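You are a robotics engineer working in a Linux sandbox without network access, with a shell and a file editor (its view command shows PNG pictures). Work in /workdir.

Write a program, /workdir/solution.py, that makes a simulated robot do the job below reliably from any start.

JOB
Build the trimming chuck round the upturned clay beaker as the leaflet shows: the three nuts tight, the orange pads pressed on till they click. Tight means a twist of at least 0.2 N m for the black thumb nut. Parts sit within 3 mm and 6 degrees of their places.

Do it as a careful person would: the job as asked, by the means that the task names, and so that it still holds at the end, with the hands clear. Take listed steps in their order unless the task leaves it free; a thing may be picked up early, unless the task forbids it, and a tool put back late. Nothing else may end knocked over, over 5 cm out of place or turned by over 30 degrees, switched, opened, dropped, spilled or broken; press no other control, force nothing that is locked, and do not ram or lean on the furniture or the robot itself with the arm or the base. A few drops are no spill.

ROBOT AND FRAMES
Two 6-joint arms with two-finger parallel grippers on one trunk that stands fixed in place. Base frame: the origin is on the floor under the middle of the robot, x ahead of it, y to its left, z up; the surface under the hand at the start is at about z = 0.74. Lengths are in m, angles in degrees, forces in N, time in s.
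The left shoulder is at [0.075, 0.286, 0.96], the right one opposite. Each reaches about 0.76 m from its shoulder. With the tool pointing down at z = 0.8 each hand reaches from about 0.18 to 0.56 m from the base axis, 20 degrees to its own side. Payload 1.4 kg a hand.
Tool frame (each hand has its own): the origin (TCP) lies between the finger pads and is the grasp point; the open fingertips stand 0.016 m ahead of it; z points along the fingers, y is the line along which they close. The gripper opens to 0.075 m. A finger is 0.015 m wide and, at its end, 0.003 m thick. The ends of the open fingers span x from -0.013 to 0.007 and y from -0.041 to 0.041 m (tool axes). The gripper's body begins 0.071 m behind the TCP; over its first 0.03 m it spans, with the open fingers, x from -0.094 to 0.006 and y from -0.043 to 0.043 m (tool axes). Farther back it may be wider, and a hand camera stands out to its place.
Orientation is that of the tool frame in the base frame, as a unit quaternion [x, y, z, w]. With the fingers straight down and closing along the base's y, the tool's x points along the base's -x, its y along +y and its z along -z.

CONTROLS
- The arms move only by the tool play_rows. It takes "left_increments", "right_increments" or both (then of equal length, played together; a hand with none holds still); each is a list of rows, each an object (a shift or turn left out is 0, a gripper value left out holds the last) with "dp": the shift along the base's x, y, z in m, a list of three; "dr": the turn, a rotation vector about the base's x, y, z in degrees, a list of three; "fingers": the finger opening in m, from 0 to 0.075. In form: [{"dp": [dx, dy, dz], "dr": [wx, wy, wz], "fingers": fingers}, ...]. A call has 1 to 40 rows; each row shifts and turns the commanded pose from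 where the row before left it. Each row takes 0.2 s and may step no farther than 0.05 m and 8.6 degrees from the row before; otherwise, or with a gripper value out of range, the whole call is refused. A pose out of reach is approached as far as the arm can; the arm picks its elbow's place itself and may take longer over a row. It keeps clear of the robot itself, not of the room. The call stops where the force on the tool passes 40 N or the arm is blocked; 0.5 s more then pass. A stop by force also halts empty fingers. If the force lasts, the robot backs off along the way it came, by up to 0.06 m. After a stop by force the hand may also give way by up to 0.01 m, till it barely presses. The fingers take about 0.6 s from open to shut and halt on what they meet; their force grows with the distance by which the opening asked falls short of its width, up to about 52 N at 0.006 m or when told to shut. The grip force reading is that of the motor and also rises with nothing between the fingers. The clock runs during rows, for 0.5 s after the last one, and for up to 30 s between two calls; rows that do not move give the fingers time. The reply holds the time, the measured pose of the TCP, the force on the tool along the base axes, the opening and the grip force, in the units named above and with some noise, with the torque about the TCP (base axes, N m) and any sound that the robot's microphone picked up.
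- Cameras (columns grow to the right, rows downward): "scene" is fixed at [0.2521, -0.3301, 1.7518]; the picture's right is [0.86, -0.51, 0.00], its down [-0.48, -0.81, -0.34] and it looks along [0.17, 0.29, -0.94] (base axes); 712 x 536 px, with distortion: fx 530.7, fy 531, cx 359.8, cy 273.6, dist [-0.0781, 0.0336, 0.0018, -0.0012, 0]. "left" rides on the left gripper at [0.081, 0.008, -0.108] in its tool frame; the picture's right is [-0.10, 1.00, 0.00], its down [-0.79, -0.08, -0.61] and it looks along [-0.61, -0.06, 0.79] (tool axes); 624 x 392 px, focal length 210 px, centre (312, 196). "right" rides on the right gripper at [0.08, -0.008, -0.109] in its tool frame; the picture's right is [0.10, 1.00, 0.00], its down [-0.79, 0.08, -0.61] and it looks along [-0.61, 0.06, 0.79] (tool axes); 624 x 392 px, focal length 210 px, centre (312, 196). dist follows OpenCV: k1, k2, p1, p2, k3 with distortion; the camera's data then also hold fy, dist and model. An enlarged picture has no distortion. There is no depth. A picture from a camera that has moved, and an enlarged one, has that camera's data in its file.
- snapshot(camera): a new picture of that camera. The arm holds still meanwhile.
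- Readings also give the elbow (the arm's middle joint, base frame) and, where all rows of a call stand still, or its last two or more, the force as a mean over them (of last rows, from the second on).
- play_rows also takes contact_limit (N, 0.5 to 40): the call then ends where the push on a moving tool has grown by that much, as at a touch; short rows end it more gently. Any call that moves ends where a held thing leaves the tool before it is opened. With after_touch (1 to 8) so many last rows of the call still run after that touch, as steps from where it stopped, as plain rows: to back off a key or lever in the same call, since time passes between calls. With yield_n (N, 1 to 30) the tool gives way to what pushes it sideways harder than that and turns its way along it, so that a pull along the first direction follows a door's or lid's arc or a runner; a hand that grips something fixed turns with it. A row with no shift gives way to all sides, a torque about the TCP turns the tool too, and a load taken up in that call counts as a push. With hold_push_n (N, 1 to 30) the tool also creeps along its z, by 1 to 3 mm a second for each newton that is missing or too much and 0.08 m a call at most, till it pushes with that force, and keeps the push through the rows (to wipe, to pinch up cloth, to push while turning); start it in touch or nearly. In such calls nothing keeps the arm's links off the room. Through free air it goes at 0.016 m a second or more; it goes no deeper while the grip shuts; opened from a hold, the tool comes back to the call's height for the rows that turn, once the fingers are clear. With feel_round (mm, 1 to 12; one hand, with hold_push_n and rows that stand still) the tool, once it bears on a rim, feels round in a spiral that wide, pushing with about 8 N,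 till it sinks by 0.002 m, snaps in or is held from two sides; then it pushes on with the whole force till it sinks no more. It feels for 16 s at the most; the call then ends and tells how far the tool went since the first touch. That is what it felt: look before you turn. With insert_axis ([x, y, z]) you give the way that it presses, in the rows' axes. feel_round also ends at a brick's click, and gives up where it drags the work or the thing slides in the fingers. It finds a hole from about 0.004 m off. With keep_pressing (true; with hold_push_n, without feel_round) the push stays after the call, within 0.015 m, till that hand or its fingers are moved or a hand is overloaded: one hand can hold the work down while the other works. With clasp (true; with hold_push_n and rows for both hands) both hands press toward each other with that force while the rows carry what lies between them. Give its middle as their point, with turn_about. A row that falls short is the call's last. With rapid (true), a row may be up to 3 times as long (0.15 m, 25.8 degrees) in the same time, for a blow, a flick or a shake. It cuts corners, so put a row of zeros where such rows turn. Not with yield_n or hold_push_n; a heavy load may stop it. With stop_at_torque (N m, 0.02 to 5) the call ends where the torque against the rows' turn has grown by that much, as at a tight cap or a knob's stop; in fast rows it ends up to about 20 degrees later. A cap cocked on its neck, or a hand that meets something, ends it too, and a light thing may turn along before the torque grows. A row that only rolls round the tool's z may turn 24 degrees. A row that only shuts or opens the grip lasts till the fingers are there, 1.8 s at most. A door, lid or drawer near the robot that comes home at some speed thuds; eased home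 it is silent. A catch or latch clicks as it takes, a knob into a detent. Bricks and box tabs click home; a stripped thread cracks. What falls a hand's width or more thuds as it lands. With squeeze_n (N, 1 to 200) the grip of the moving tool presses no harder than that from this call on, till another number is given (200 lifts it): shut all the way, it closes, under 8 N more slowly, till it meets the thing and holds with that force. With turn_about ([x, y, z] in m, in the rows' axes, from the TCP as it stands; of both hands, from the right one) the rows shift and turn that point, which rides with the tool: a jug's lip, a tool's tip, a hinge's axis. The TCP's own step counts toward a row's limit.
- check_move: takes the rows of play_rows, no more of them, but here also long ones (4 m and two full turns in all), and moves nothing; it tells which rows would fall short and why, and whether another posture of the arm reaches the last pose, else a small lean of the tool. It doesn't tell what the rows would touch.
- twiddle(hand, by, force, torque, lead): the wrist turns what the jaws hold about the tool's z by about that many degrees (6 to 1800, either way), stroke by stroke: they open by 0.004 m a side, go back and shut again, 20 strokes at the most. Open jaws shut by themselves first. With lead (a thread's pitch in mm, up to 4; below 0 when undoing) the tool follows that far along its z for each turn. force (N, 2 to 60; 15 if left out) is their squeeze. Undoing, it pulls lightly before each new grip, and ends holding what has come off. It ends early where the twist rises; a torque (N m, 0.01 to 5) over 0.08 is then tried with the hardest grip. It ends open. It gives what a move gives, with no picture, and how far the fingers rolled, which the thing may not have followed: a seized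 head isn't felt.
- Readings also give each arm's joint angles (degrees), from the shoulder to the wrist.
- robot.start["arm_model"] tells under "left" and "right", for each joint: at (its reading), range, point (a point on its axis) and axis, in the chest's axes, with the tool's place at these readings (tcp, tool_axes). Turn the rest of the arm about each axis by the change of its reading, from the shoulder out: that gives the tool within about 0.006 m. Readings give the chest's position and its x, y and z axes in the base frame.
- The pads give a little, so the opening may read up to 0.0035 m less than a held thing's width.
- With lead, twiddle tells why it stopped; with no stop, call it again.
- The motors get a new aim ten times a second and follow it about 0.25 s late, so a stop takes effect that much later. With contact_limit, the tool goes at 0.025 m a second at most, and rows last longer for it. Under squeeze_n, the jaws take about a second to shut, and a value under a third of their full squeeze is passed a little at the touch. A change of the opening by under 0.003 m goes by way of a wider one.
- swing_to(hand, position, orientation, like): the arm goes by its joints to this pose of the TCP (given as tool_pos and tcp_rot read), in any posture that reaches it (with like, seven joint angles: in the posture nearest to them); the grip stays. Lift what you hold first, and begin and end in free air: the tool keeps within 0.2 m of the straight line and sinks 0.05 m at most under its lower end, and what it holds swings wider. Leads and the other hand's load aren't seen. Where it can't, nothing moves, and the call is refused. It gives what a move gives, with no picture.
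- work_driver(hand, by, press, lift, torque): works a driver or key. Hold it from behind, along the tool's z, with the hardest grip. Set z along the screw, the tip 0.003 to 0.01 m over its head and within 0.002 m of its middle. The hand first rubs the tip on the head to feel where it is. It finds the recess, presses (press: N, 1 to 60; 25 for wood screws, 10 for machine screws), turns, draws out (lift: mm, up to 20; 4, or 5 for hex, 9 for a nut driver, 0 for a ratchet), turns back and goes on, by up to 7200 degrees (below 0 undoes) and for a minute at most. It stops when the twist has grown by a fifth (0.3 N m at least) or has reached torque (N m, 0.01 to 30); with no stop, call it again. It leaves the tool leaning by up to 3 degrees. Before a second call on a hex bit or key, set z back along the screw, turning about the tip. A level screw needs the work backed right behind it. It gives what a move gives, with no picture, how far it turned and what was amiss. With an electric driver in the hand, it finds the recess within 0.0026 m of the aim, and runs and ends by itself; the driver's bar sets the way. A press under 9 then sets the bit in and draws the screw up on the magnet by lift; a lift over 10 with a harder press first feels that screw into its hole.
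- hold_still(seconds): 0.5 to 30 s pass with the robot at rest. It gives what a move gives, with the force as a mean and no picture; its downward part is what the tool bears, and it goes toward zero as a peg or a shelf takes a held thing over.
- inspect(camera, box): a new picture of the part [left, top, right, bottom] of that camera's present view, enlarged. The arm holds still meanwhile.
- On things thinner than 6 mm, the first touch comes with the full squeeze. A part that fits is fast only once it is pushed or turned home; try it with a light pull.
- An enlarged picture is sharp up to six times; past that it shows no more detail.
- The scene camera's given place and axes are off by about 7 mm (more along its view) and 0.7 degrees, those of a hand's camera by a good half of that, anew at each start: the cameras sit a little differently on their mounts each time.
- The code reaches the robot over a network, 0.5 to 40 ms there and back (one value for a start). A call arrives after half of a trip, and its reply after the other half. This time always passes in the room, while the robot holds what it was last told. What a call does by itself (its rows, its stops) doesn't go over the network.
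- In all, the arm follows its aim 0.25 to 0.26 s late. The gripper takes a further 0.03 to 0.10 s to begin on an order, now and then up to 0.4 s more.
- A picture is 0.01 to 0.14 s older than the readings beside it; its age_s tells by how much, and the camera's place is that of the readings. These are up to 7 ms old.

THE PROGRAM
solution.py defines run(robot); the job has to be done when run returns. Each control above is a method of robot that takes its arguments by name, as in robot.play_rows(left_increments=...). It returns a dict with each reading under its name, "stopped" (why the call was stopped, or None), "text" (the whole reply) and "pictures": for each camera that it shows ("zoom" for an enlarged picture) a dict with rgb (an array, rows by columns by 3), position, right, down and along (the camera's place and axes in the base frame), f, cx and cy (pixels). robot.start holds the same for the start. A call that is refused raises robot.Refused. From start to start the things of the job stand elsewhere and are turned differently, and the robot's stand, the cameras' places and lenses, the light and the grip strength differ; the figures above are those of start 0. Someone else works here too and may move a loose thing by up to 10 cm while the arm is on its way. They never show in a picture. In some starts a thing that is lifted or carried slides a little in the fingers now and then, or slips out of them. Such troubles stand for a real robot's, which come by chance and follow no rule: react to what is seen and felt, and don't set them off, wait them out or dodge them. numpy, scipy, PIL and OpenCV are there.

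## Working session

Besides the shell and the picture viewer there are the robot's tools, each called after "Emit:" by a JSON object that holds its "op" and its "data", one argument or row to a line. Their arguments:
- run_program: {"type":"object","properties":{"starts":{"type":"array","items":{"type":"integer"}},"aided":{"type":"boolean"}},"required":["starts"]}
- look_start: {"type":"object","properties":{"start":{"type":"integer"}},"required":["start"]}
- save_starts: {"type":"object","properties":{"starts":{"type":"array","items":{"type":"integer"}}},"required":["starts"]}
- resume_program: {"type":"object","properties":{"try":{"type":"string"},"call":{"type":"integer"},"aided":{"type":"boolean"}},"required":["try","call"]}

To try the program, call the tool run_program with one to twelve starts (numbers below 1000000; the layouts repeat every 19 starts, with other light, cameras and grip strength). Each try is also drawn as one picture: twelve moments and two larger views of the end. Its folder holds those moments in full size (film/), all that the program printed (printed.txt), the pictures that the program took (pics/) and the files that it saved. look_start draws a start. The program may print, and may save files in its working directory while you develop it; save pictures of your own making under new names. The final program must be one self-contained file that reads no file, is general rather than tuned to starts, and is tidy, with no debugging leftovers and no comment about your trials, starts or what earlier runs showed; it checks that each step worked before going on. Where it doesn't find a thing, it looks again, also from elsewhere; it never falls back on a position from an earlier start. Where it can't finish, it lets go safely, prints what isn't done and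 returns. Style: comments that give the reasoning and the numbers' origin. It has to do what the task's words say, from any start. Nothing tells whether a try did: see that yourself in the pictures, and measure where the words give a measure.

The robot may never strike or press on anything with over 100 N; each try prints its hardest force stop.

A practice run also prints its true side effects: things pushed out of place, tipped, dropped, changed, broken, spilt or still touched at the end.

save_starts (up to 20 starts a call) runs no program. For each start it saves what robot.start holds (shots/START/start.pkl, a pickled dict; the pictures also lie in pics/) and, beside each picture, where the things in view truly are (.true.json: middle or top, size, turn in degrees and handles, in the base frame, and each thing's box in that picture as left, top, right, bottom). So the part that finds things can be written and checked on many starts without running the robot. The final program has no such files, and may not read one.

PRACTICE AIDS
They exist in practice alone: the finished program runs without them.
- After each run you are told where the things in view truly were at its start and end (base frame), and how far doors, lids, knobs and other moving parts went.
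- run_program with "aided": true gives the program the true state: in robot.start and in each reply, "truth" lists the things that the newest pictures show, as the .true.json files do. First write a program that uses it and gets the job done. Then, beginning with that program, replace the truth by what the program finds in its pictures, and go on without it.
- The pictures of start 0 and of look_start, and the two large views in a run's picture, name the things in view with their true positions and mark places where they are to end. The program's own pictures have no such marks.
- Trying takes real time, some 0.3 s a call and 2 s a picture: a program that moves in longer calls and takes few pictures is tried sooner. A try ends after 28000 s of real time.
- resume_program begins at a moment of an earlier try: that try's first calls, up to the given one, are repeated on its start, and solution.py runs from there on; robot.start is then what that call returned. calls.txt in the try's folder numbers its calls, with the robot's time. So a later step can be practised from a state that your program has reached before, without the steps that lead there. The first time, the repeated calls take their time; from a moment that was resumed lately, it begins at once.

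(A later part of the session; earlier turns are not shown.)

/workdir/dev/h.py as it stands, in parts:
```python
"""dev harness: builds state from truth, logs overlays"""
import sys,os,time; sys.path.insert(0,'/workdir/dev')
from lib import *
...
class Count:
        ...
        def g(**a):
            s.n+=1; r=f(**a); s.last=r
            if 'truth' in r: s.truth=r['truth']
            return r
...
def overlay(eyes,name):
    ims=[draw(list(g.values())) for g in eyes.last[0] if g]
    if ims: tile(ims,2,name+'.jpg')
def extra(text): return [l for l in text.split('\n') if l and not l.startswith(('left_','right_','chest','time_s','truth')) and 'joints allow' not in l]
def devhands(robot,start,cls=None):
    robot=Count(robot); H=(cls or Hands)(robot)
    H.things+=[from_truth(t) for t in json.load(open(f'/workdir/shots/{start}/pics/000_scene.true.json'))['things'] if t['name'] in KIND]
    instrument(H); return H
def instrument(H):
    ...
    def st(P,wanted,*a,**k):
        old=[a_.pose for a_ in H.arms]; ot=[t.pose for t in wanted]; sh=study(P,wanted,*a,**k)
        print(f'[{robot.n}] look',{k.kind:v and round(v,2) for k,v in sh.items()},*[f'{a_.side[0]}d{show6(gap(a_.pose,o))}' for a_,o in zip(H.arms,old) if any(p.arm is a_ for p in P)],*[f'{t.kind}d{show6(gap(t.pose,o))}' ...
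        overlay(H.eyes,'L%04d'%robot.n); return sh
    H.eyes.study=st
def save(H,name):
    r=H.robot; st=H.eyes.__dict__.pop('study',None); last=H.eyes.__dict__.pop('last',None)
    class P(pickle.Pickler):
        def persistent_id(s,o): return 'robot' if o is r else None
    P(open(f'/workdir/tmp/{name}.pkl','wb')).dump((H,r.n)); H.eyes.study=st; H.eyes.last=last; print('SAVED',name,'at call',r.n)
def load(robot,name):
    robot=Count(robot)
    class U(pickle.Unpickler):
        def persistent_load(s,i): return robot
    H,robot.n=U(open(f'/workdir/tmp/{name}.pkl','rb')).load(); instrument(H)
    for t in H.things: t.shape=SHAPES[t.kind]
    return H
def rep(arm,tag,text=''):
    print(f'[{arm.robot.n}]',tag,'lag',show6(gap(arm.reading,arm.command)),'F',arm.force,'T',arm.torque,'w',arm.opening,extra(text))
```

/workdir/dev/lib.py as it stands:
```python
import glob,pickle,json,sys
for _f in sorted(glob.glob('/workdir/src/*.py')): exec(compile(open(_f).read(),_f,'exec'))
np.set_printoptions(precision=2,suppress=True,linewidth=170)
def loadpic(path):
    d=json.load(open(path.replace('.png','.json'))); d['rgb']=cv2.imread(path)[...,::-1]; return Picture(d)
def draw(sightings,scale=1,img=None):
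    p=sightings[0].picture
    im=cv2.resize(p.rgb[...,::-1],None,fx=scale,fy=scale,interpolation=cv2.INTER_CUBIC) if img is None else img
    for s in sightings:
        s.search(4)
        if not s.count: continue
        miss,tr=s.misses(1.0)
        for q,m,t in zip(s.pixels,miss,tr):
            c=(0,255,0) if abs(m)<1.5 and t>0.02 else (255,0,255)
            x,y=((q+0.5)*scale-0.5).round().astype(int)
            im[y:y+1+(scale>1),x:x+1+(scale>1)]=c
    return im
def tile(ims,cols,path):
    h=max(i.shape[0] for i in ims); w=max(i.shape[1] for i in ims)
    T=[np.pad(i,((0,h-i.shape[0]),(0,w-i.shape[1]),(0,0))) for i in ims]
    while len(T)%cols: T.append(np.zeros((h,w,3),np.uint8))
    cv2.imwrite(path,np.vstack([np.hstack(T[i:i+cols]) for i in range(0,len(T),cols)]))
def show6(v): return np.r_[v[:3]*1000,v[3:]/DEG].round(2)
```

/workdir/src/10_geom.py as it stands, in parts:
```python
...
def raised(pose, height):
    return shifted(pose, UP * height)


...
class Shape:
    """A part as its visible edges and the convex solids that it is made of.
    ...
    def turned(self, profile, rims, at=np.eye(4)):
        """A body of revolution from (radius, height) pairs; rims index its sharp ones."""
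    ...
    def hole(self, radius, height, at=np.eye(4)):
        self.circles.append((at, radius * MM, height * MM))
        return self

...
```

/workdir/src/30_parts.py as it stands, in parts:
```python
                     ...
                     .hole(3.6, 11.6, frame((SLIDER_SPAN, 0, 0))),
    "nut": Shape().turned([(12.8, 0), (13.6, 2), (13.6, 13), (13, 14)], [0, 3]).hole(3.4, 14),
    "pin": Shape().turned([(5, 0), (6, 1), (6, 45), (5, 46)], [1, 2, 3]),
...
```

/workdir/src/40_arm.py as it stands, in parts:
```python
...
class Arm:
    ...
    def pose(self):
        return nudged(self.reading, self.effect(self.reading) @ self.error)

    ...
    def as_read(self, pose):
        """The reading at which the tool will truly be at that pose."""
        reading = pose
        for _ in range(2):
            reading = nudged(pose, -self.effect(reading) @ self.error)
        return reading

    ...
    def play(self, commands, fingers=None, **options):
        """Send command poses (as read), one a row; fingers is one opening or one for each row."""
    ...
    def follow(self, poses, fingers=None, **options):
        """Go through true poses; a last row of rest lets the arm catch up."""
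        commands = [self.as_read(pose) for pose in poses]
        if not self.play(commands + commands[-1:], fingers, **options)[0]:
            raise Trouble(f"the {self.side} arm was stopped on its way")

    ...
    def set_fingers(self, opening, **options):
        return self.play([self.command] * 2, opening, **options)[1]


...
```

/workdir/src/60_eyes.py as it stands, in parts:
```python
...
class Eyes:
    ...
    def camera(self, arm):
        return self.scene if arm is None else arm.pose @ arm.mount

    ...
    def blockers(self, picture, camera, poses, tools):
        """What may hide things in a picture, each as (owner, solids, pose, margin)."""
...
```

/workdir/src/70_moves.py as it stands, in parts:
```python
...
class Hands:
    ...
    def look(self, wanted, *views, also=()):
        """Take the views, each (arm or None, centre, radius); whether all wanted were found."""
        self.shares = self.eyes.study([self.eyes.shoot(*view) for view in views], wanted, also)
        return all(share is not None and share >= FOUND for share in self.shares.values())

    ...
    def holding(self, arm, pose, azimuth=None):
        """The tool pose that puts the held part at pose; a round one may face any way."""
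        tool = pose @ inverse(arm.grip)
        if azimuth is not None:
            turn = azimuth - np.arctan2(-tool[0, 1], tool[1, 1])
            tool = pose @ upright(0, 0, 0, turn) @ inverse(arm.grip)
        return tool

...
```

View /workdir/tmp/b.png

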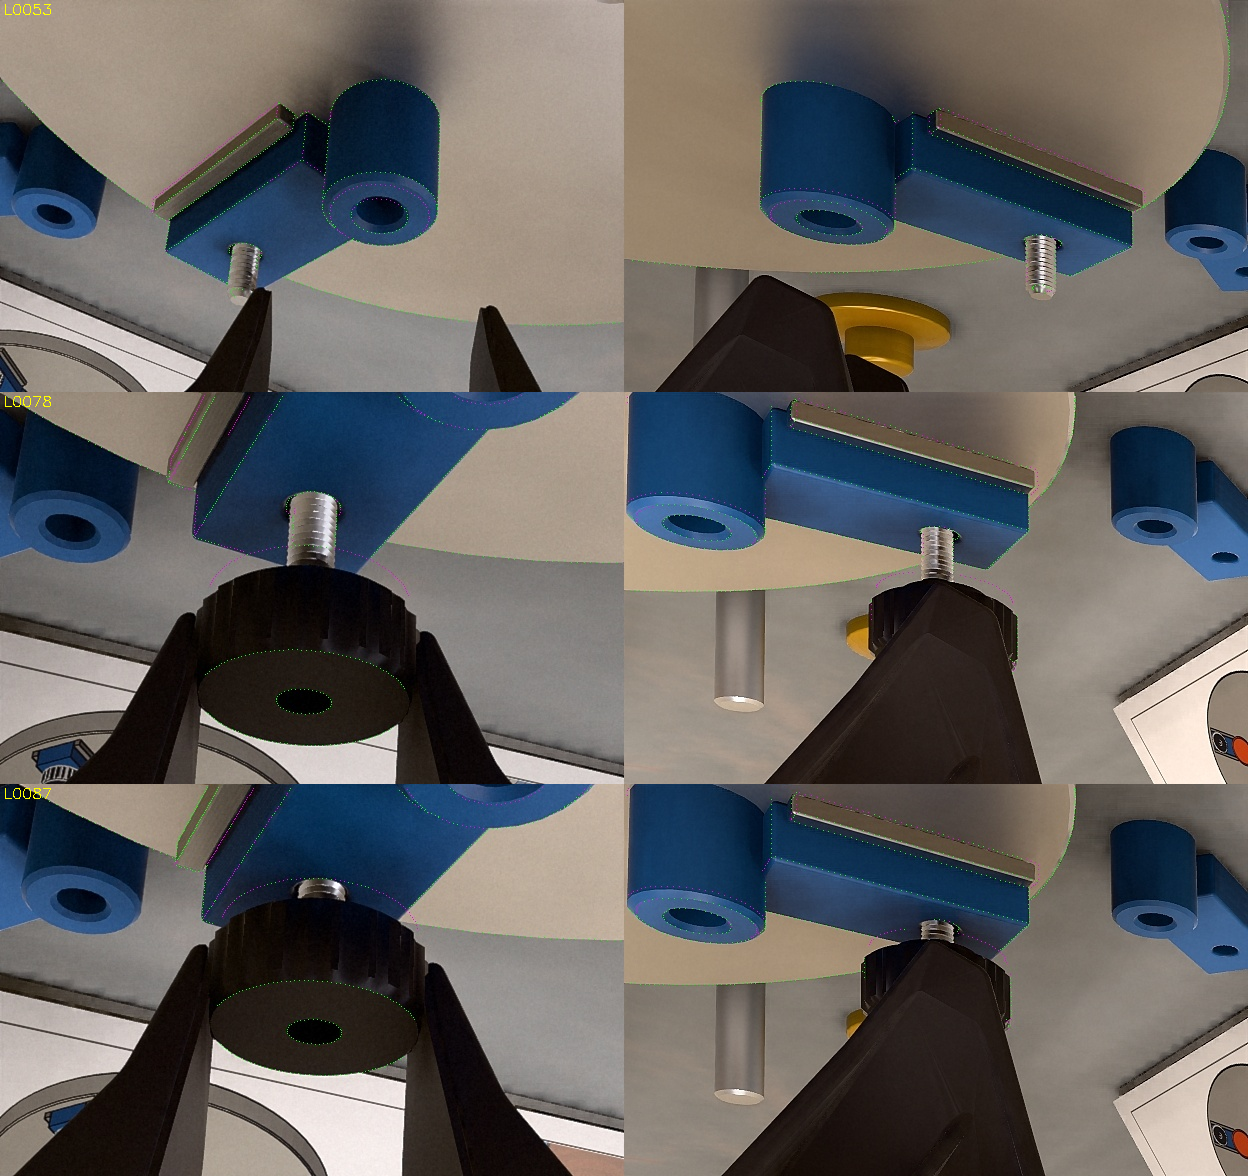

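```bash
cd /workdir; python - <<'E'
p='src/30_parts.py'; s=open(p).read()
s=s.replace('''Shape().turned([(12.8, 0), (13.6, 2), (13.6, 13), (13, 14)], [0, 3]).hole(3.4, 14),''','''Shape().turned([(7, 0), (7, 3), (13.3, 3), (13.6, 4), (13.6, 13), (13, 14)], [2, 5]).hole(3.4, 14),''')
open(p,'w').write(s)
p='dev/h.py'; s=open(p).read()
s=s.replace("        overlay(H.eyes,'L%04d'%robot.n); return sh","""        overlay(H.eyes,'L%04d'%robot.n)
        if KEEP: pickle.dump([[(s.picture.rgb,s.picture.f,s.picture.centre,s.camera.pose,t.kind,id(t),s.thing.pose,[([c.points for c in b[0]],b[1],b[2]) for b in s.blockers()]) for t,s in g.items()] for g in H.eyes.last[0]],open('K%04d.pkl'%robot.n,'wb'))
        return sh""").replace("def devhands","KEEP=True\ndef devhands")
open(p,'w').write(s)
E
cat > solution.py <<'E'
import sys; sys.path.insert(0,'/workdir/dev')
from h import *
def run(robot):
    H=load(robot,'b'); L,R=H.arms; plate=H.things[0]; arm,obs,nut,goal,az2=H.exp
    key=goal[:3,3]+0.012*UP
    for h in (12,10,8,6,4):
        ok,t=arm.play([arm.as_read(H.holding(arm,raised(goal,h*MM),az2))]*2); rep(arm,h,t)
    H.look([nut,plate],(arm,key,0.025),(obs,key,0.025))
    print('err',show6(gap(nut.pose,goal)))
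    azs=az2+np.arange(-90,91,5)*DEG
    room=arm.room([H.holding(arm,goal,a) for a in azs]); ok=azs[room>0.003]; lo,hi=ok.min(),ok.max(); print(az2/DEG,lo/DEG,hi/DEG)
    now=az2; h=gap(nut.pose,goal)[2]; total=0
    for k in range(16):
        n=int((now-lo)/(8*DEG))+1
        way=[H.holding(arm,raised(goal,h-1.5*MM-(now-a)/(2*np.pi)*MM),a) for a in np.linspace(now,lo,n+1)[1:]]
        ok,t=arm.play([arm.as_read(p) for p in way+way[-1:]],stop_at_torque=0.35); total+=now-lo; rep(arm,f'stroke {k} total {total/DEG:.0f}',t)
        if not ok: break
        arm.set_fingers(0.036)
        H.look([nut,plate],(arm,key,0.025),(obs,key,0.025))
        h=gap(nut.pose,goal)[2]; print('  h',round(h*1000,2))
        way=[H.holding(arm,raised(goal,h),a) for a in np.linspace(lo,hi,int((hi-lo)/(8*DEG))+2)[1:]]
        arm.follow(way); now=hi
        t=arm.set_fingers(0.0); rep(arm,'shut',t)
    H.exp=(arm,obs,nut,goal,az2,lo,hi,h); save(H,'c')
E
```

```text
(no output)
```

Emit:
{"op": "resume_program", "data": {
  "try": "010_start0",
  "call": 79
}}

```text
start 0: the program ran to its end; ended at 227 s after 92 calls; force stops 0; side effects: tc nut0 is still touched; picture: runs/011_start0/film.png
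truly, at the start (base frame, m): chuck plate middle [0.513, -0.115, 0.77], turned -90.0 degrees; centre pin middle [0.598, -0.263, 0.763], turned 0.0 degrees; centring cone middle [0.519, -0.387, 0.752], turned 78.0 degrees; leather-hard beaker middle [0.29, -0.29, 0.792], turned 79.0 degrees; trimming spinner middle [0.656, -0.302, 0.749], turned 128.0 degrees; chuck slider middle [0.682, -0.15, 0.751], turned -37.0 degrees; chuck rod middle [0.421, -0.349, 0.781], turned -86.0 degrees; chuck slider middle [0.544, 0.112, 0.751], turned -133.0 degrees; chuck rod middle [0.424, -0.393, 0.781], turned -86.0 degrees; chuck slider middle [0.379, 0.211, 0.751], turned 5.0 degrees; chuck rod middle [0.427, -0.437, 0.781], turned -86.0 degrees; black thumb nut middle [0.467, 0.051, 0.747], turned 68.0 degrees; chuck pad middle [0.562, 0.186, 0.749], turned -111.0 degrees; black thumb nut middle [0.645, 0.127, 0.747], turned -64.0 degrees; chuck pad middle [0.276, -0.056, 0.749], turned -100.0 degrees; black thumb nut middle [0.367, -0.05, 0.747], turned 24.0 degrees
truly, at the end (base frame, m): chuck plate middle [0.513, -0.115, 0.77], turned -90.0 degrees; centre pin middle [0.598, -0.263, 0.763], turned 0.0 degrees; centring cone middle [0.519, -0.387, 0.752], turned 78.0 degrees; leather-hard beaker middle [0.29, -0.29, 0.792], turned 79.0 degrees; trimming spinner middle [0.656, -0.302, 0.749], turned 128.0 degrees; chuck slider middle [0.682, -0.15, 0.751], turned -37.0 degrees; chuck rod middle [0.421, -0.349, 0.781], turned -86.0 degrees; chuck slider middle [0.544, 0.112, 0.751], turned -133.0 degrees; chuck rod middle [0.424, -0.393, 0.781], turned -86.0 degrees; chuck slider middle [0.586, -0.115, 0.787], turned 0.0 degrees; chuck rod middle [0.427, -0.437,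 0.781], turned -86.0 degrees; black thumb nut middle [0.605, -0.115, 0.797], turned 45.0 degrees; chuck pad middle [0.562, 0.186, 0.749], turned -111.0 degrees; black thumb nut middle [0.645, 0.127, 0.747], turned -64.0 degrees; chuck pad middle [0.276, -0.056, 0.749], turned -100.0 degrees; black thumb nut middle [0.367, -0.05, 0.747], turned 24.0 degrees
.47 -0.14  0.06] w 0.0252 []
[138] look {'nut': 0.88, 'plate': 0.72} ld[-0.03  0.06 -0.01 -0.   -0.    0.01] rd[-0.5  -0.02 -0.39  0.07 -0.15  0.28] nutd[-0.12 -0.15 -0.39 -0.26  0.57  0.17]
  h 4.02
[140] shut lag [-0.22 -0.57  1.81 -0.12 -0.27  0.04] F [-2.8 -1.5  0.7] T [-0.01 -0.04  0.05] w 0.0257 []
[141] stroke 9 total 950 lag [-1.34  0.96  2.6   0.84  0.36  0.14] F [-4.6 -4.   0. ] T [ 0.32 -0.17 -0.03] w 0.0257 []
[144] look {'nut': 0.77, 'plate': 0.77} ld[-0.02  0.02  0.03  0.   -0.01  0.01] rd[ 0.24  0.   -0.36  0.05 -0.19  0.29] nutd[-0.58  0.74  0.14  0.62 -0.2  -0.06]
  h 4.16
[146] shut lag [ 0.19 -0.62  1.26 -0.26 -0.11 -1.57] F [-1.4 -1.1  0.3] T [-0.04 -0.07 -0.02] w 0.0256 []
[147] stroke 10 total 1050 lag [-0.46  1.11  1.46  0.5  -0.05 -1.24] F [-5.3 -2.4 -1.1] T [0.1  0.03 0.02] w 0.0254 []
[150] look {'nut': 0.85, 'plate': 0.76} ld[ 0.    0.01  0.07 -0.   -0.01  0.01] rd[-0.28 -0.23  0.09  0.03 -0.18  0.23] nutd[ 0.36 -0.38 -0.5  -0.36 -0.21  4.4 ]
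  h 3.66
[152] shut lag [-0.34 -0.34  2.34 -0.04 -0.29 -1.56] F [-3.  -0.6  0.4] T [-0.02 -0.06 -0.03] w 0.0252 []
[153] stroke 11 total 1150 lag [-0.14  0.74  3.43  0.5  -0.18 -1.43] F [4.2 0.4 1.3] T [0.2  0.11 0.05] w 0.0251 []
[156] look {'nut': 0.8, 'plate': 0.76} ld[-0.01  0.01  0.03  0.01 -0.01  0.01] rd[-0.17 -0.42 -0.04  0.07 -0.2   0.23] nutd[-0.12  0.02 -0.26  0.05  0.22 -2.17]
  h 3.4
[158] shut lag [-0.1  -0.04  3.45  0.08 -0.28 -1.47] F [-1.   0.7  0.3] T [-0.04  0.01 -0.03] w 0.0257 []
[159] stroke 12 total 1250 lag [ 0.12  0.59  4.82  0.55 -0.23 -1.32] F [4.8 1.2 2.9] T [0.17 0.09 0.06] w 0.0257 []
[162] look {'nut': 0.26, 'plate': 0.74} ld[0. 0. 0. 0. 0. 0.] rd[0. 0. 0. 0. 0. 0.] nutd[0. 0. 0. 0. 0. 0.]
  h 3.4
[164] shut lag [ 0.2  -0.24  2.25 -0.21 -0.07 -1.45] F [-1.1  0.  -0.4] T [-0.01 -0.05  0.01] w 0.0256 []
[165] stroke 13 total 1350 lag [-0.18  0.99  2.82  0.51  0.16 -1.23] F [-4.1 -2.7  0.4] T [ 0.21 -0.19  0.07] w 0.0256 []
[168] look {'nut': 0.71, 'plate': 0.83} ld[-0.07  0.02  0.02  0.    0.01  0.01] rd[-0.09 -0.28 -0.35  0.04 -0.21  0.29] nutd[ 0.41  0.3  -0.39  0.34 -1.15 -0.28]
  h 3.01
[170] shut lag [ 0.14 -0.23  2.71 -0.12 -0.19 -1.31] F [2.4 0.8 0. ] T [-0.06 -0.07 -0.05] w 0.0251 []
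[171] stroke 14 total 1450 lag [0. 0. 0. 0. 0. 0.] F [4.7 0.7 1.2] T [0.16 0.21 0.05] w 0.0251 ["right hand out of reach, approached as far as the arm can: row 13 (row 13: the arm can't take that pose from this posture; short by 0.002 m and 3.0 degrees)"]
SAVED c at call 171
```

```bash
cd /workdir; grep -v 'look' runs/011_start0/printed.txt | head -40 | cut -c1-220
```

```text
[80] 12 lag [ 0.77  0.47  0.33 -0.02 -0.02  0.14] F [1.1 1.  1.1] T [-0.01 -0.01  0.02] w 0.0257 []
[81] 10 lag [-0.01 -0.46 -0.21 -0.03  0.24  0.03] F [ 1.6 -0.1 -0.2] T [-0.01  0.01 -0.04] w 0.0257 []
[82] 8 lag [-0.31  0.22  0.58 -0.07  0.23  0.14] F [-1.2 -1.9  0.7] T [-0.01  0.01  0.01] w 0.0257 []
[83] 6 lag [-0.01 -0.1   0.06 -0.19  0.33  0.11] F [-5.5 -1.8  1.6] T [ 0.01 -0.19 -0.01] w 0.0257 []
[84] 4 lag [-0.3   0.28  1.84 -0.2   0.33  0.12] F [4.2 0.7 4.9] T [ 0.02 -0.03  0.  ] w 0.0257 []
err [-0.27  0.11  6.73 -0.07  0.18 53.19]
20.0 -30.000000000000004 70.0
[87] stroke 0 total 50 lag [-0.63 -0.33  0.34  0.15  0.28  0.11] F [-4.8 -3.7  0. ] T [0.25 0.05 0.07] w 0.0257 []
  h 6.27
[92] shut lag [-0.37 -0.   -1.24 -0.21  0.17 -0.04] F [-4.3 -1.  -0.5] T [-0.05 -0.12 -0.01] w 0.0256 []
[93] stroke 1 total 150 lag [-0.68  0.06 -0.39  0.54  0.12 -0.03] F [-5.3 -4.7  0.3] T [ 0.21 -0.02  0.05] w 0.0256 []
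  h 6.0
[98] shut lag [ 0.31  0.32  0.95 -0.08  0.05 -0.06] F [2.4 0.2 0.8] T [-0.07 -0.04  0.03] w 0.0252 []
[99] stroke 2 total 250 lag [-0.2   0.12  1.3   0.31  0.11  0.15] F [-5.1 -3.7 -0.2] T [0.28 0.06 0.05] w 0.0252 []
  h 5.75
[104] shut lag [ 0.38 -0.21  0.3  -0.13 -0.14 -0.2 ] F [-2.9 -0.8  0. ] T [-0.02 -0.06 -0.02] w 0.0257 []
[105] stroke 3 total 350 lag [-0.28  0.05  1.46  0.38  0.1  -0.18] F [2.5 0.  1.7] T [ 0.26 -0.06  0.04] w 0.0257 []
  h 5.53
[110] shut lag [ 1.48  0.39  1.38 -0.23 -0.2  -0.04] F [-2.4  0.3 -0.7] T [-0.04  0.   -0.02] w 0.0256 []
[111] stroke 4 total 450 lag [-0.46  0.14  2.03  0.33 -0.05  0.19] F [ 0.7 -1.7  1.3] T [0.34 0.07 0.07] w 0.0254 []
  h 5.53
[116] shut lag [ 0.07 -0.41 -0.32 -0.1  -0.34 -0.23] F [5.9 1.9 0.5] T [-0.03  0.06 -0.02] w 0.0253 []
[117] stroke 5 total 550 lag [-1.06  0.34  0.43  0.4   0.42 -0.05] F [-4.8 -4.7 -1.1] T [0.34 0.01 0.02] w 0.0253 []
  h 4.91
[122] shut lag [ 0.66  0.16 -0.65 -0.29 -0.08  0.06] F [-0.4 -0.1 -0.4] T [-0.02  0.13  0.03] w 0.0258 []
[123] stroke 6 total 650 lag [-1.18  0.91  0.12  0.49  0.51 -0.23] F [-5.8 -4.1 -0.2] T [ 0.26 -0.09 -0.04] w 0.0257 []
  h 4.91
[128] shut lag [ 1.16  0.26  2.25 -0.08 -0.33 -0.08] F [0.7 0.3 1.1] T [-0.12  0.07 -0.02] w 0.0254 []
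[129] stroke 7 total 750 lag [ 0.22  0.21  3.02  0.4   0.19 -0.21] F [-1.  -0.7  1.2] T [ 0.26 -0.04  0.03] w 0.0254 []
  h 4.41
[134] shut lag [ 0.47 -0.08  2.32 -0.01 -0.35 -0.13] F [5.5 2.4 1. ] T [-0.1   0.33  0.  ] w 0.0252 []
[135] stroke 8 total 850 lag [-0.26 -0.1   2.28  0.44  0.29  0.08] F [-5.2 -3.2  2. ] T [ 0.47 -0.14  0.06] w 0.0252 []
  h 4.02
[140] shut lag [-0.22 -0.57  1.81 -0.12 -0.27  0.04] F [-2.8 -1.5  0.7] T [-0.01 -0.04  0.05] w 0.0257 []
[141] stroke 9 total 950 lag [-1.34  0.96  2.6   0.84  0.36  0.14] F [-4.6 -4.   0. ] T [ 0.32 -0.17 -0.03] w 0.0257 []
  h 4.16
[146] shut lag [ 0.19 -0.62  1.26 -0.26 -0.11 -1.57] F [-1.4 -1.1  0.3] T [-0.04 -0.07 -0.02] w 0.0256 []
[147] stroke 10 total 1050 lag [-0.46  1.11  1.46  0.5  -0.05 -1.24] F [-5.3 -2.4 -1.1] T [0.1  0.03 0.02] w 0.0254 []
  h 3.66
[152] shut lag [-0.34 -0.34  2.34 -0.04 -0.29 -1.56] F [-3.  -0.6  0.4] T [-0.02 -0.06 -0.03] w 0.0252 []
```

```bash
cd /workdir
cat > solution.py <<'E'
import sys; sys.path.insert(0,'/workdir/dev')
from h import *
def run(robot):
    H=load(robot,'c'); L,R=H.arms; plate=H.things[0]; arm,obs,nut,goal,az2,lo,hi,h=H.exp
    key=goal[:3,3]+0.012*UP; lo+=6*DEG; hi-=6*DEG; total=0; h=2.8*MM
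    for k in range(16):
        arm.set_fingers(0.036)
        H.look([nut,plate],(arm,key,0.025),(obs,key,0.025)); print('  h',round(gap(nut.pose,goal)[2]*1000,2),h)
        now=np.arctan2(-arm.pose[0,1],arm.pose[1,1])
        arm.follow([H.holding(arm,raised(goal,h),a) for a in np.linspace(now,hi,int((hi-now)/(8*DEG))+2)[1:]])
        t=arm.set_fingers(0.0); rep(arm,'shut',t)
        n=int((hi-lo)/(8*DEG))+1
        way=[H.holding(arm,raised(goal,h-(hi-a)/(2*np.pi)*MM),a) for a in np.linspace(hi,lo,n+1)[1:]]
        ok,t=arm.play([arm.as_read(p) for p in way+way[-1:]],stop_at_torque=0.25); total+=hi-lo; h-=(hi-lo)/2/np.pi*MM; rep(arm,f'stroke {k} total {total/DEG:.0f}',t)
        if not ok: break
    arm.set_fingers(0.036)
    H.look([nut,plate],(arm,key,0.025),(obs,key,0.025)); h=gap(nut.pose,goal)[2]; print('  h',h)
    now=np.arctan2(-arm.pose[0,1],arm.pose[1,1]); hi-=15*DEG
    arm.follow([H.holding(arm,raised(goal,h),a) for a in np.linspace(now,hi,int(abs(hi-now)/(8*DEG))+2)[1:]])
    t=arm.set_fingers(0.0); rep(arm,'shut',t)
    H.exp=(arm,obs,nut,goal,az2,lo,hi,h); save(H,'d')
    for k in range(1,22):
        ok,t=arm.play([arm.as_read(H.holding(arm,raised(goal,h),hi-k*2.5*DEG))]*3); rep(arm,f'deg {k*2.5}',t)
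        if k%3==0: print('   nut',[t['yaw'] for t in H.robot.truth or [] if 'nut' in t['name'] and t['centre'][2]>0.78])
    arm.set_fingers(0.036)
E
```

```text
(no output)
```

Emit:
{"op": "resume_program", "data": {
  "try": "011_start0",
  "call": 171,
  "aided": true
}}

```text
start 0: the program ran to its end; ended at 336 s after 81 calls; force stops 0; side effects: none; picture: runs/012_start0/film.png
truly, at the start (base frame, m): chuck plate middle [0.513, -0.115, 0.77], turned -90.0 degrees; centre pin middle [0.598, -0.263, 0.763], turned 0.0 degrees; centring cone middle [0.519, -0.387, 0.752], turned 78.0 degrees; leather-hard beaker middle [0.29, -0.29, 0.792], turned 79.0 degrees; trimming spinner middle [0.656, -0.302, 0.749], turned 128.0 degrees; chuck slider middle [0.682, -0.15, 0.751], turned -37.0 degrees; chuck rod middle [0.421, -0.349, 0.781], turned -86.0 degrees; chuck slider middle [0.544, 0.112, 0.751], turned -133.0 degrees; chuck rod middle [0.424, -0.393, 0.781], turned -86.0 degrees; chuck slider middle [0.379, 0.211, 0.751], turned 5.0 degrees; chuck rod middle [0.427, -0.437, 0.781], turned -86.0 degrees; black thumb nut middle [0.467, 0.051, 0.747], turned 68.0 degrees; chuck pad middle [0.562, 0.186, 0.749], turned -111.0 degrees; black thumb nut middle [0.645, 0.127, 0.747], turned -64.0 degrees; chuck pad middle [0.276, -0.056, 0.749], turned -100.0 degrees; black thumb nut middle [0.367, -0.05, 0.747], turned 24.0 degrees
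truly, at the end (base frame, m): chuck plate middle [0.513, -0.115, 0.77], turned -90.0 degrees; centre pin middle [0.598, -0.263, 0.763], turned 0.0 degrees; centring cone middle [0.519, -0.387, 0.752], turned 78.0 degrees; leather-hard beaker middle [0.29, -0.29, 0.792], turned 79.0 degrees; trimming spinner middle [0.656, -0.302, 0.749], turned 128.0 degrees; chuck slider middle [0.682, -0.15, 0.751], turned -37.0 degrees; chuck rod middle [0.421, -0.349, 0.781], turned -86.0 degrees; chuck slider middle [0.544, 0.112, 0.751], turned -133.0 degrees; chuck rod middle [0.424, -0.393, 0.781], turned -86.0 degrees; chuck slider middle [0.586, -0.115, 0.787], turned 0.0 degrees; chuck rod middle [0.427, -0.437, 0.781], turned -86.0 degrees; black thumb nut middle [0.605, -0.115, 0.795], turned -5.0 degrees; chuck pad middle [0.562, 0.186, 0.749], turned -111.0 degrees; black thumb nut middle [0.645, 0.127, 0.747], turned -64.0 degrees; chuck pad middle [0.276, -0.056, 0.749], turned -100.0 degrees; chuck pad middle [0.486, 0.274, 0.749], turned -22.0 degrees
 shut lag [ 0.6  -0.37 -0.67 -0.47 -0.03  0.5 ] F [-4.  -1.   0.2] T [-0.14 -0.11  0.04] w 0.025 []
SAVED d at call 230
[231] deg 2.5 lag [ 0.19  0.06 -0.47 -0.44 -0.34  2.33] F [-4.7 -2.   0.4] T [-0.1  -0.03  0.25] w 0.025 []
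[232] deg 5.0 lag [ 0.29  0.38 -0.74 -0.49 -0.27  2.85] F [-4.4 -1.3 -0.2] T [-0.07 -0.14  0.31] w 0.025 []
[233] deg 7.5 lag [ 0.3  -0.01 -0.62 -0.29 -0.43  2.76] F [-0.7  0.   0.3] T [-0.13 -0.07  0.3 ] w 0.025 []
   nut [31.0]
[234] deg 10.0 lag [ 0.29  0.19 -0.61 -0.45 -0.28  3.13] F [4.7 0.2 0.6] T [-0.06  0.06  0.35] w 0.025 []
[235] deg 12.5 lag [ 0.17  0.89 -0.61 -0.43 -0.27  3.03] F [-3.9 -1.  -0.3] T [ 0.04 -0.09  0.38] w 0.025 []
[236] deg 15.0 lag [ 0.15  0.98 -0.71 -0.44 -0.2   3.44] F [-5.2 -1.   0.1] T [ 0.   -0.1   0.43] w 0.025 []
   nut [24.0]
[237] deg 17.5 lag [ 0.11  0.76 -0.62 -0.37 -0.61  3.62] F [ 4.4 -0.3  0.5] T [-0.02 -0.03  0.4 ] w 0.025 []
[238] deg 20.0 lag [-0.24  1.23 -0.42 -0.51 -0.44  3.53] F [-3.6 -2.2  0.4] T [0.14 0.08 0.49] w 0.025 []
[239] deg 22.5 lag [-0.2   1.1  -0.34 -0.61 -0.3   3.84] F [-0.2 -2.  -0.8] T [0.12 0.08 0.5 ] w 0.025 []
   nut [17.0]
[240] deg 25.0 lag [-0.17  0.97 -0.46 -0.55 -0.39  4.19] F [ 5.1 -0.2  2.2] T [ 0.03 -0.01  0.5 ] w 0.0251 []
[241] deg 27.5 lag [-0.16  0.62 -0.28 -0.65 -0.51  4.26] F [-0.3 -1.5  0.1] T [0.24 0.01 0.65] w 0.0251 []
[242] deg 30.0 lag [-0.16  0.77 -0.4  -0.65 -0.6   4.36] F [ 2.9 -1.   1.3] T [ 0.06 -0.03  0.62] w 0.0251 []
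   nut [10.0]
[243] deg 32.5 lag [-0.18  0.72 -0.32 -0.66 -0.59  4.46] F [-3.4 -1.3  1.1] T [-0.05  0.12  0.63] w 0.0251 []
[244] deg 35.0 lag [ 0.09  0.07 -0.34 -0.75 -0.49  4.8 ] F [-3.9 -2.7  1. ] T [ 0.11 -0.07  0.69] w 0.0251 []
[245] deg 37.5 lag [ 0.24  0.01 -0.47 -0.89 -0.26  4.88] F [-3.7 -3.2 -0.3] T [ 0.09 -0.03  0.73] w 0.0251 []
   nut [4.0]
[246] deg 40.0 lag [ 0.28  0.15 -0.49 -0.97 -0.08  5.23] F [-4.3 -3.2 -0.3] T [ 0.17 -0.06  0.79] w 0.0251 []
[247] deg 42.5 lag [-0.   -0.11 -0.42 -1.07 -0.23  5.33] F [ 4.3 -0.7  0.4] T [-0.07  0.03  0.77] w 0.0252 []
[248] deg 45.0 lag [ 0.   -0.17 -0.44 -1.33 -0.26  5.51] F [4.4 0.5 1.4] T [ 0.   -0.02  0.78] w 0.0252 []
   nut [-2.0]
[249] deg 47.5 lag [-0.21  0.37 -0.37 -1.47 -0.1   5.26] F [-2.8 -3.3 -0.3] T [-0.05  0.01  0.85] w 0.0253 []
[250] deg 50.0 lag [ 0.26 -0.1  -0.39 -1.62 -0.03  5.47] F [-3.7 -2.9  0.7] T [-0.07  0.01  0.75] w 0.0254 []
[251] deg 52.5 lag [ 0.42 -0.16 -0.32 -1.39  0.02  5.19] F [-3.5 -3.3 -0.5] T [-0.09  0.01  0.77] w 0.0254 []
   nut [-4.0]
```

```bash
cd /workdir; grep -v 'look' runs/012_start0/printed.txt | head -32 | cut -c1-220
```

```text
  h 2.66 0.0028
[176] shut lag [-1.36 -1.8  -0.41 -0.12 -0.85 -0.13] F [4.1 1.2 0.4] T [ 0.    0.25 -0.01] w 0.0253 []
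[177] stroke 0 total 88 lag [-2.02  0.63  0.01  0.19  0.21  0.01] F [10.   3.7  0.9] T [0.09 0.24 0.04] w 0.0253 []
  h 2.37 0.0025555555555555557
[182] shut lag [-1.   -1.49  0.09 -0.42 -0.89 -0.37] F [5.2 0.9 1.7] T [-0.06  0.17  0.  ] w 0.0251 []
[183] stroke 1 total 176 lag [-1.89  0.46 -0.82  0.18  0.11  0.22] F [-4.7 -3.3  0.3] T [0.16 0.06 0.03] w 0.0251 []
  h 2.08 0.0023111111111111114
[188] shut lag [-1.11 -1.44  1.06 -0.37 -0.88 -0.06] F [2.2 0.4 2. ] T [-0.07 -0.06 -0.01] w 0.0251 []
[189] stroke 2 total 264 lag [-1.58  0.63  0.93  0.08  0.11  0.4 ] F [6.3 2.5 1.9] T [0.11 0.22 0.04] w 0.0251 []
  h 1.82 0.002066666666666667
[194] shut lag [-1.12 -1.25  1.   -0.27 -0.84 -0.25] F [4.3 0.6 1.7] T [-0.06 -0.12 -0.02] w 0.0252 []
[195] stroke 3 total 352 lag [-1.34  0.6   1.24  0.07  0.05 -0.09] F [10.   4.8  1.5] T [-0.11  0.37 -0.06] w 0.0252 []
  h 1.73 0.0018222222222222227
[200] shut lag [-1.01 -0.9   0.39 -0.25 -0.85 -0.09] F [5.3 1.6 0.3] T [-0.16 -0.12 -0.02] w 0.0253 []
[201] stroke 4 total 440 lag [-1.56  0.87 -0.1   0.24  0.56 -0.35] F [-8.4 -5.2 -3.5] T [ 0.24  0.08 -0.01] w 0.0253 []
  h 1.42 0.0015777777777777782
[206] shut lag [-1.14 -2.08  1.9  -0.14 -0.76 -0.4 ] F [ 0.7 -0.4  2.1] T [-0.06 -0.11 -0.01] w 0.025 []
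[207] stroke 5 total 528 lag [-2.11  0.63  1.31  0.29  0.46  0.02] F [-7.  -3.2 -1.2] T [ 0.12 -0.05  0.03] w 0.025 []
  h 1.04 0.0013333333333333337
[212] shut lag [-1.49 -1.9   0.84 -0.57 -0.4  -0.42] F [-6.1 -0.8  0.3] T [0.02 0.   0.  ] w 0.025 []
[213] stroke 6 total 616 lag [-2.66  1.17  0.34  0.3   0.3   0.28] F [-3.9 -3.   0.7] T [0.2  0.08 0.02] w 0.025 []
  h 0.89 0.0010888888888888892
[218] shut lag [-0.26 -0.55  2.5  -0.48 -0.64 -0.1 ] F [-5.8 -1.   0.1] T [-0.03 -0.04  0.01] w 0.025 []
[219] stroke 7 total 704 lag [-0.53  0.43  1.76 -0.08  0.44  0.35] F [-6.9 -5.3  0. ] T [ 0.18 -0.08  0.09] w 0.025 []
  h 0.89 0.0008444444444444448
[224] shut lag [-0.88 -0.35  1.96 -0.27 -0.77 -0.11] F [-6.  -1.   0.8] T [-0.03  0.04  0.05] w 0.025 []
[225] stroke 8 total 792 lag [0. 0. 0. 0. 0. 0.] F [-0.1  0.1 -0.2] T [ 0.    0.06 -0.14] w 0.025 ['stopped in row 3 (right hand): the torque grew by the amount asked; the commanded pose is now the measured one']
  h 0.0008421428082382443
[230] shut lag [ 0.6  -0.37 -0.67 -0.47 -0.03  0.5 ] F [-4.  -1.   0.2] T [-0.14 -0.11  0.04] w 0.025 []
SAVED d at call 230
[231] deg 2.5 lag [ 0.19  0.06 -0.47 -0.44 -0.34  2.33] F [-4.7 -2.   0.4] T [-0.1  -0.03  0.25] w 0.025 []
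[232] deg 5.0 lag [ 0.29  0.38 -0.74 -0.49 -0.27  2.85] F [-4.4 -1.3 -0.2] T [-0.07 -0.14  0.31] w 0.025 []
```

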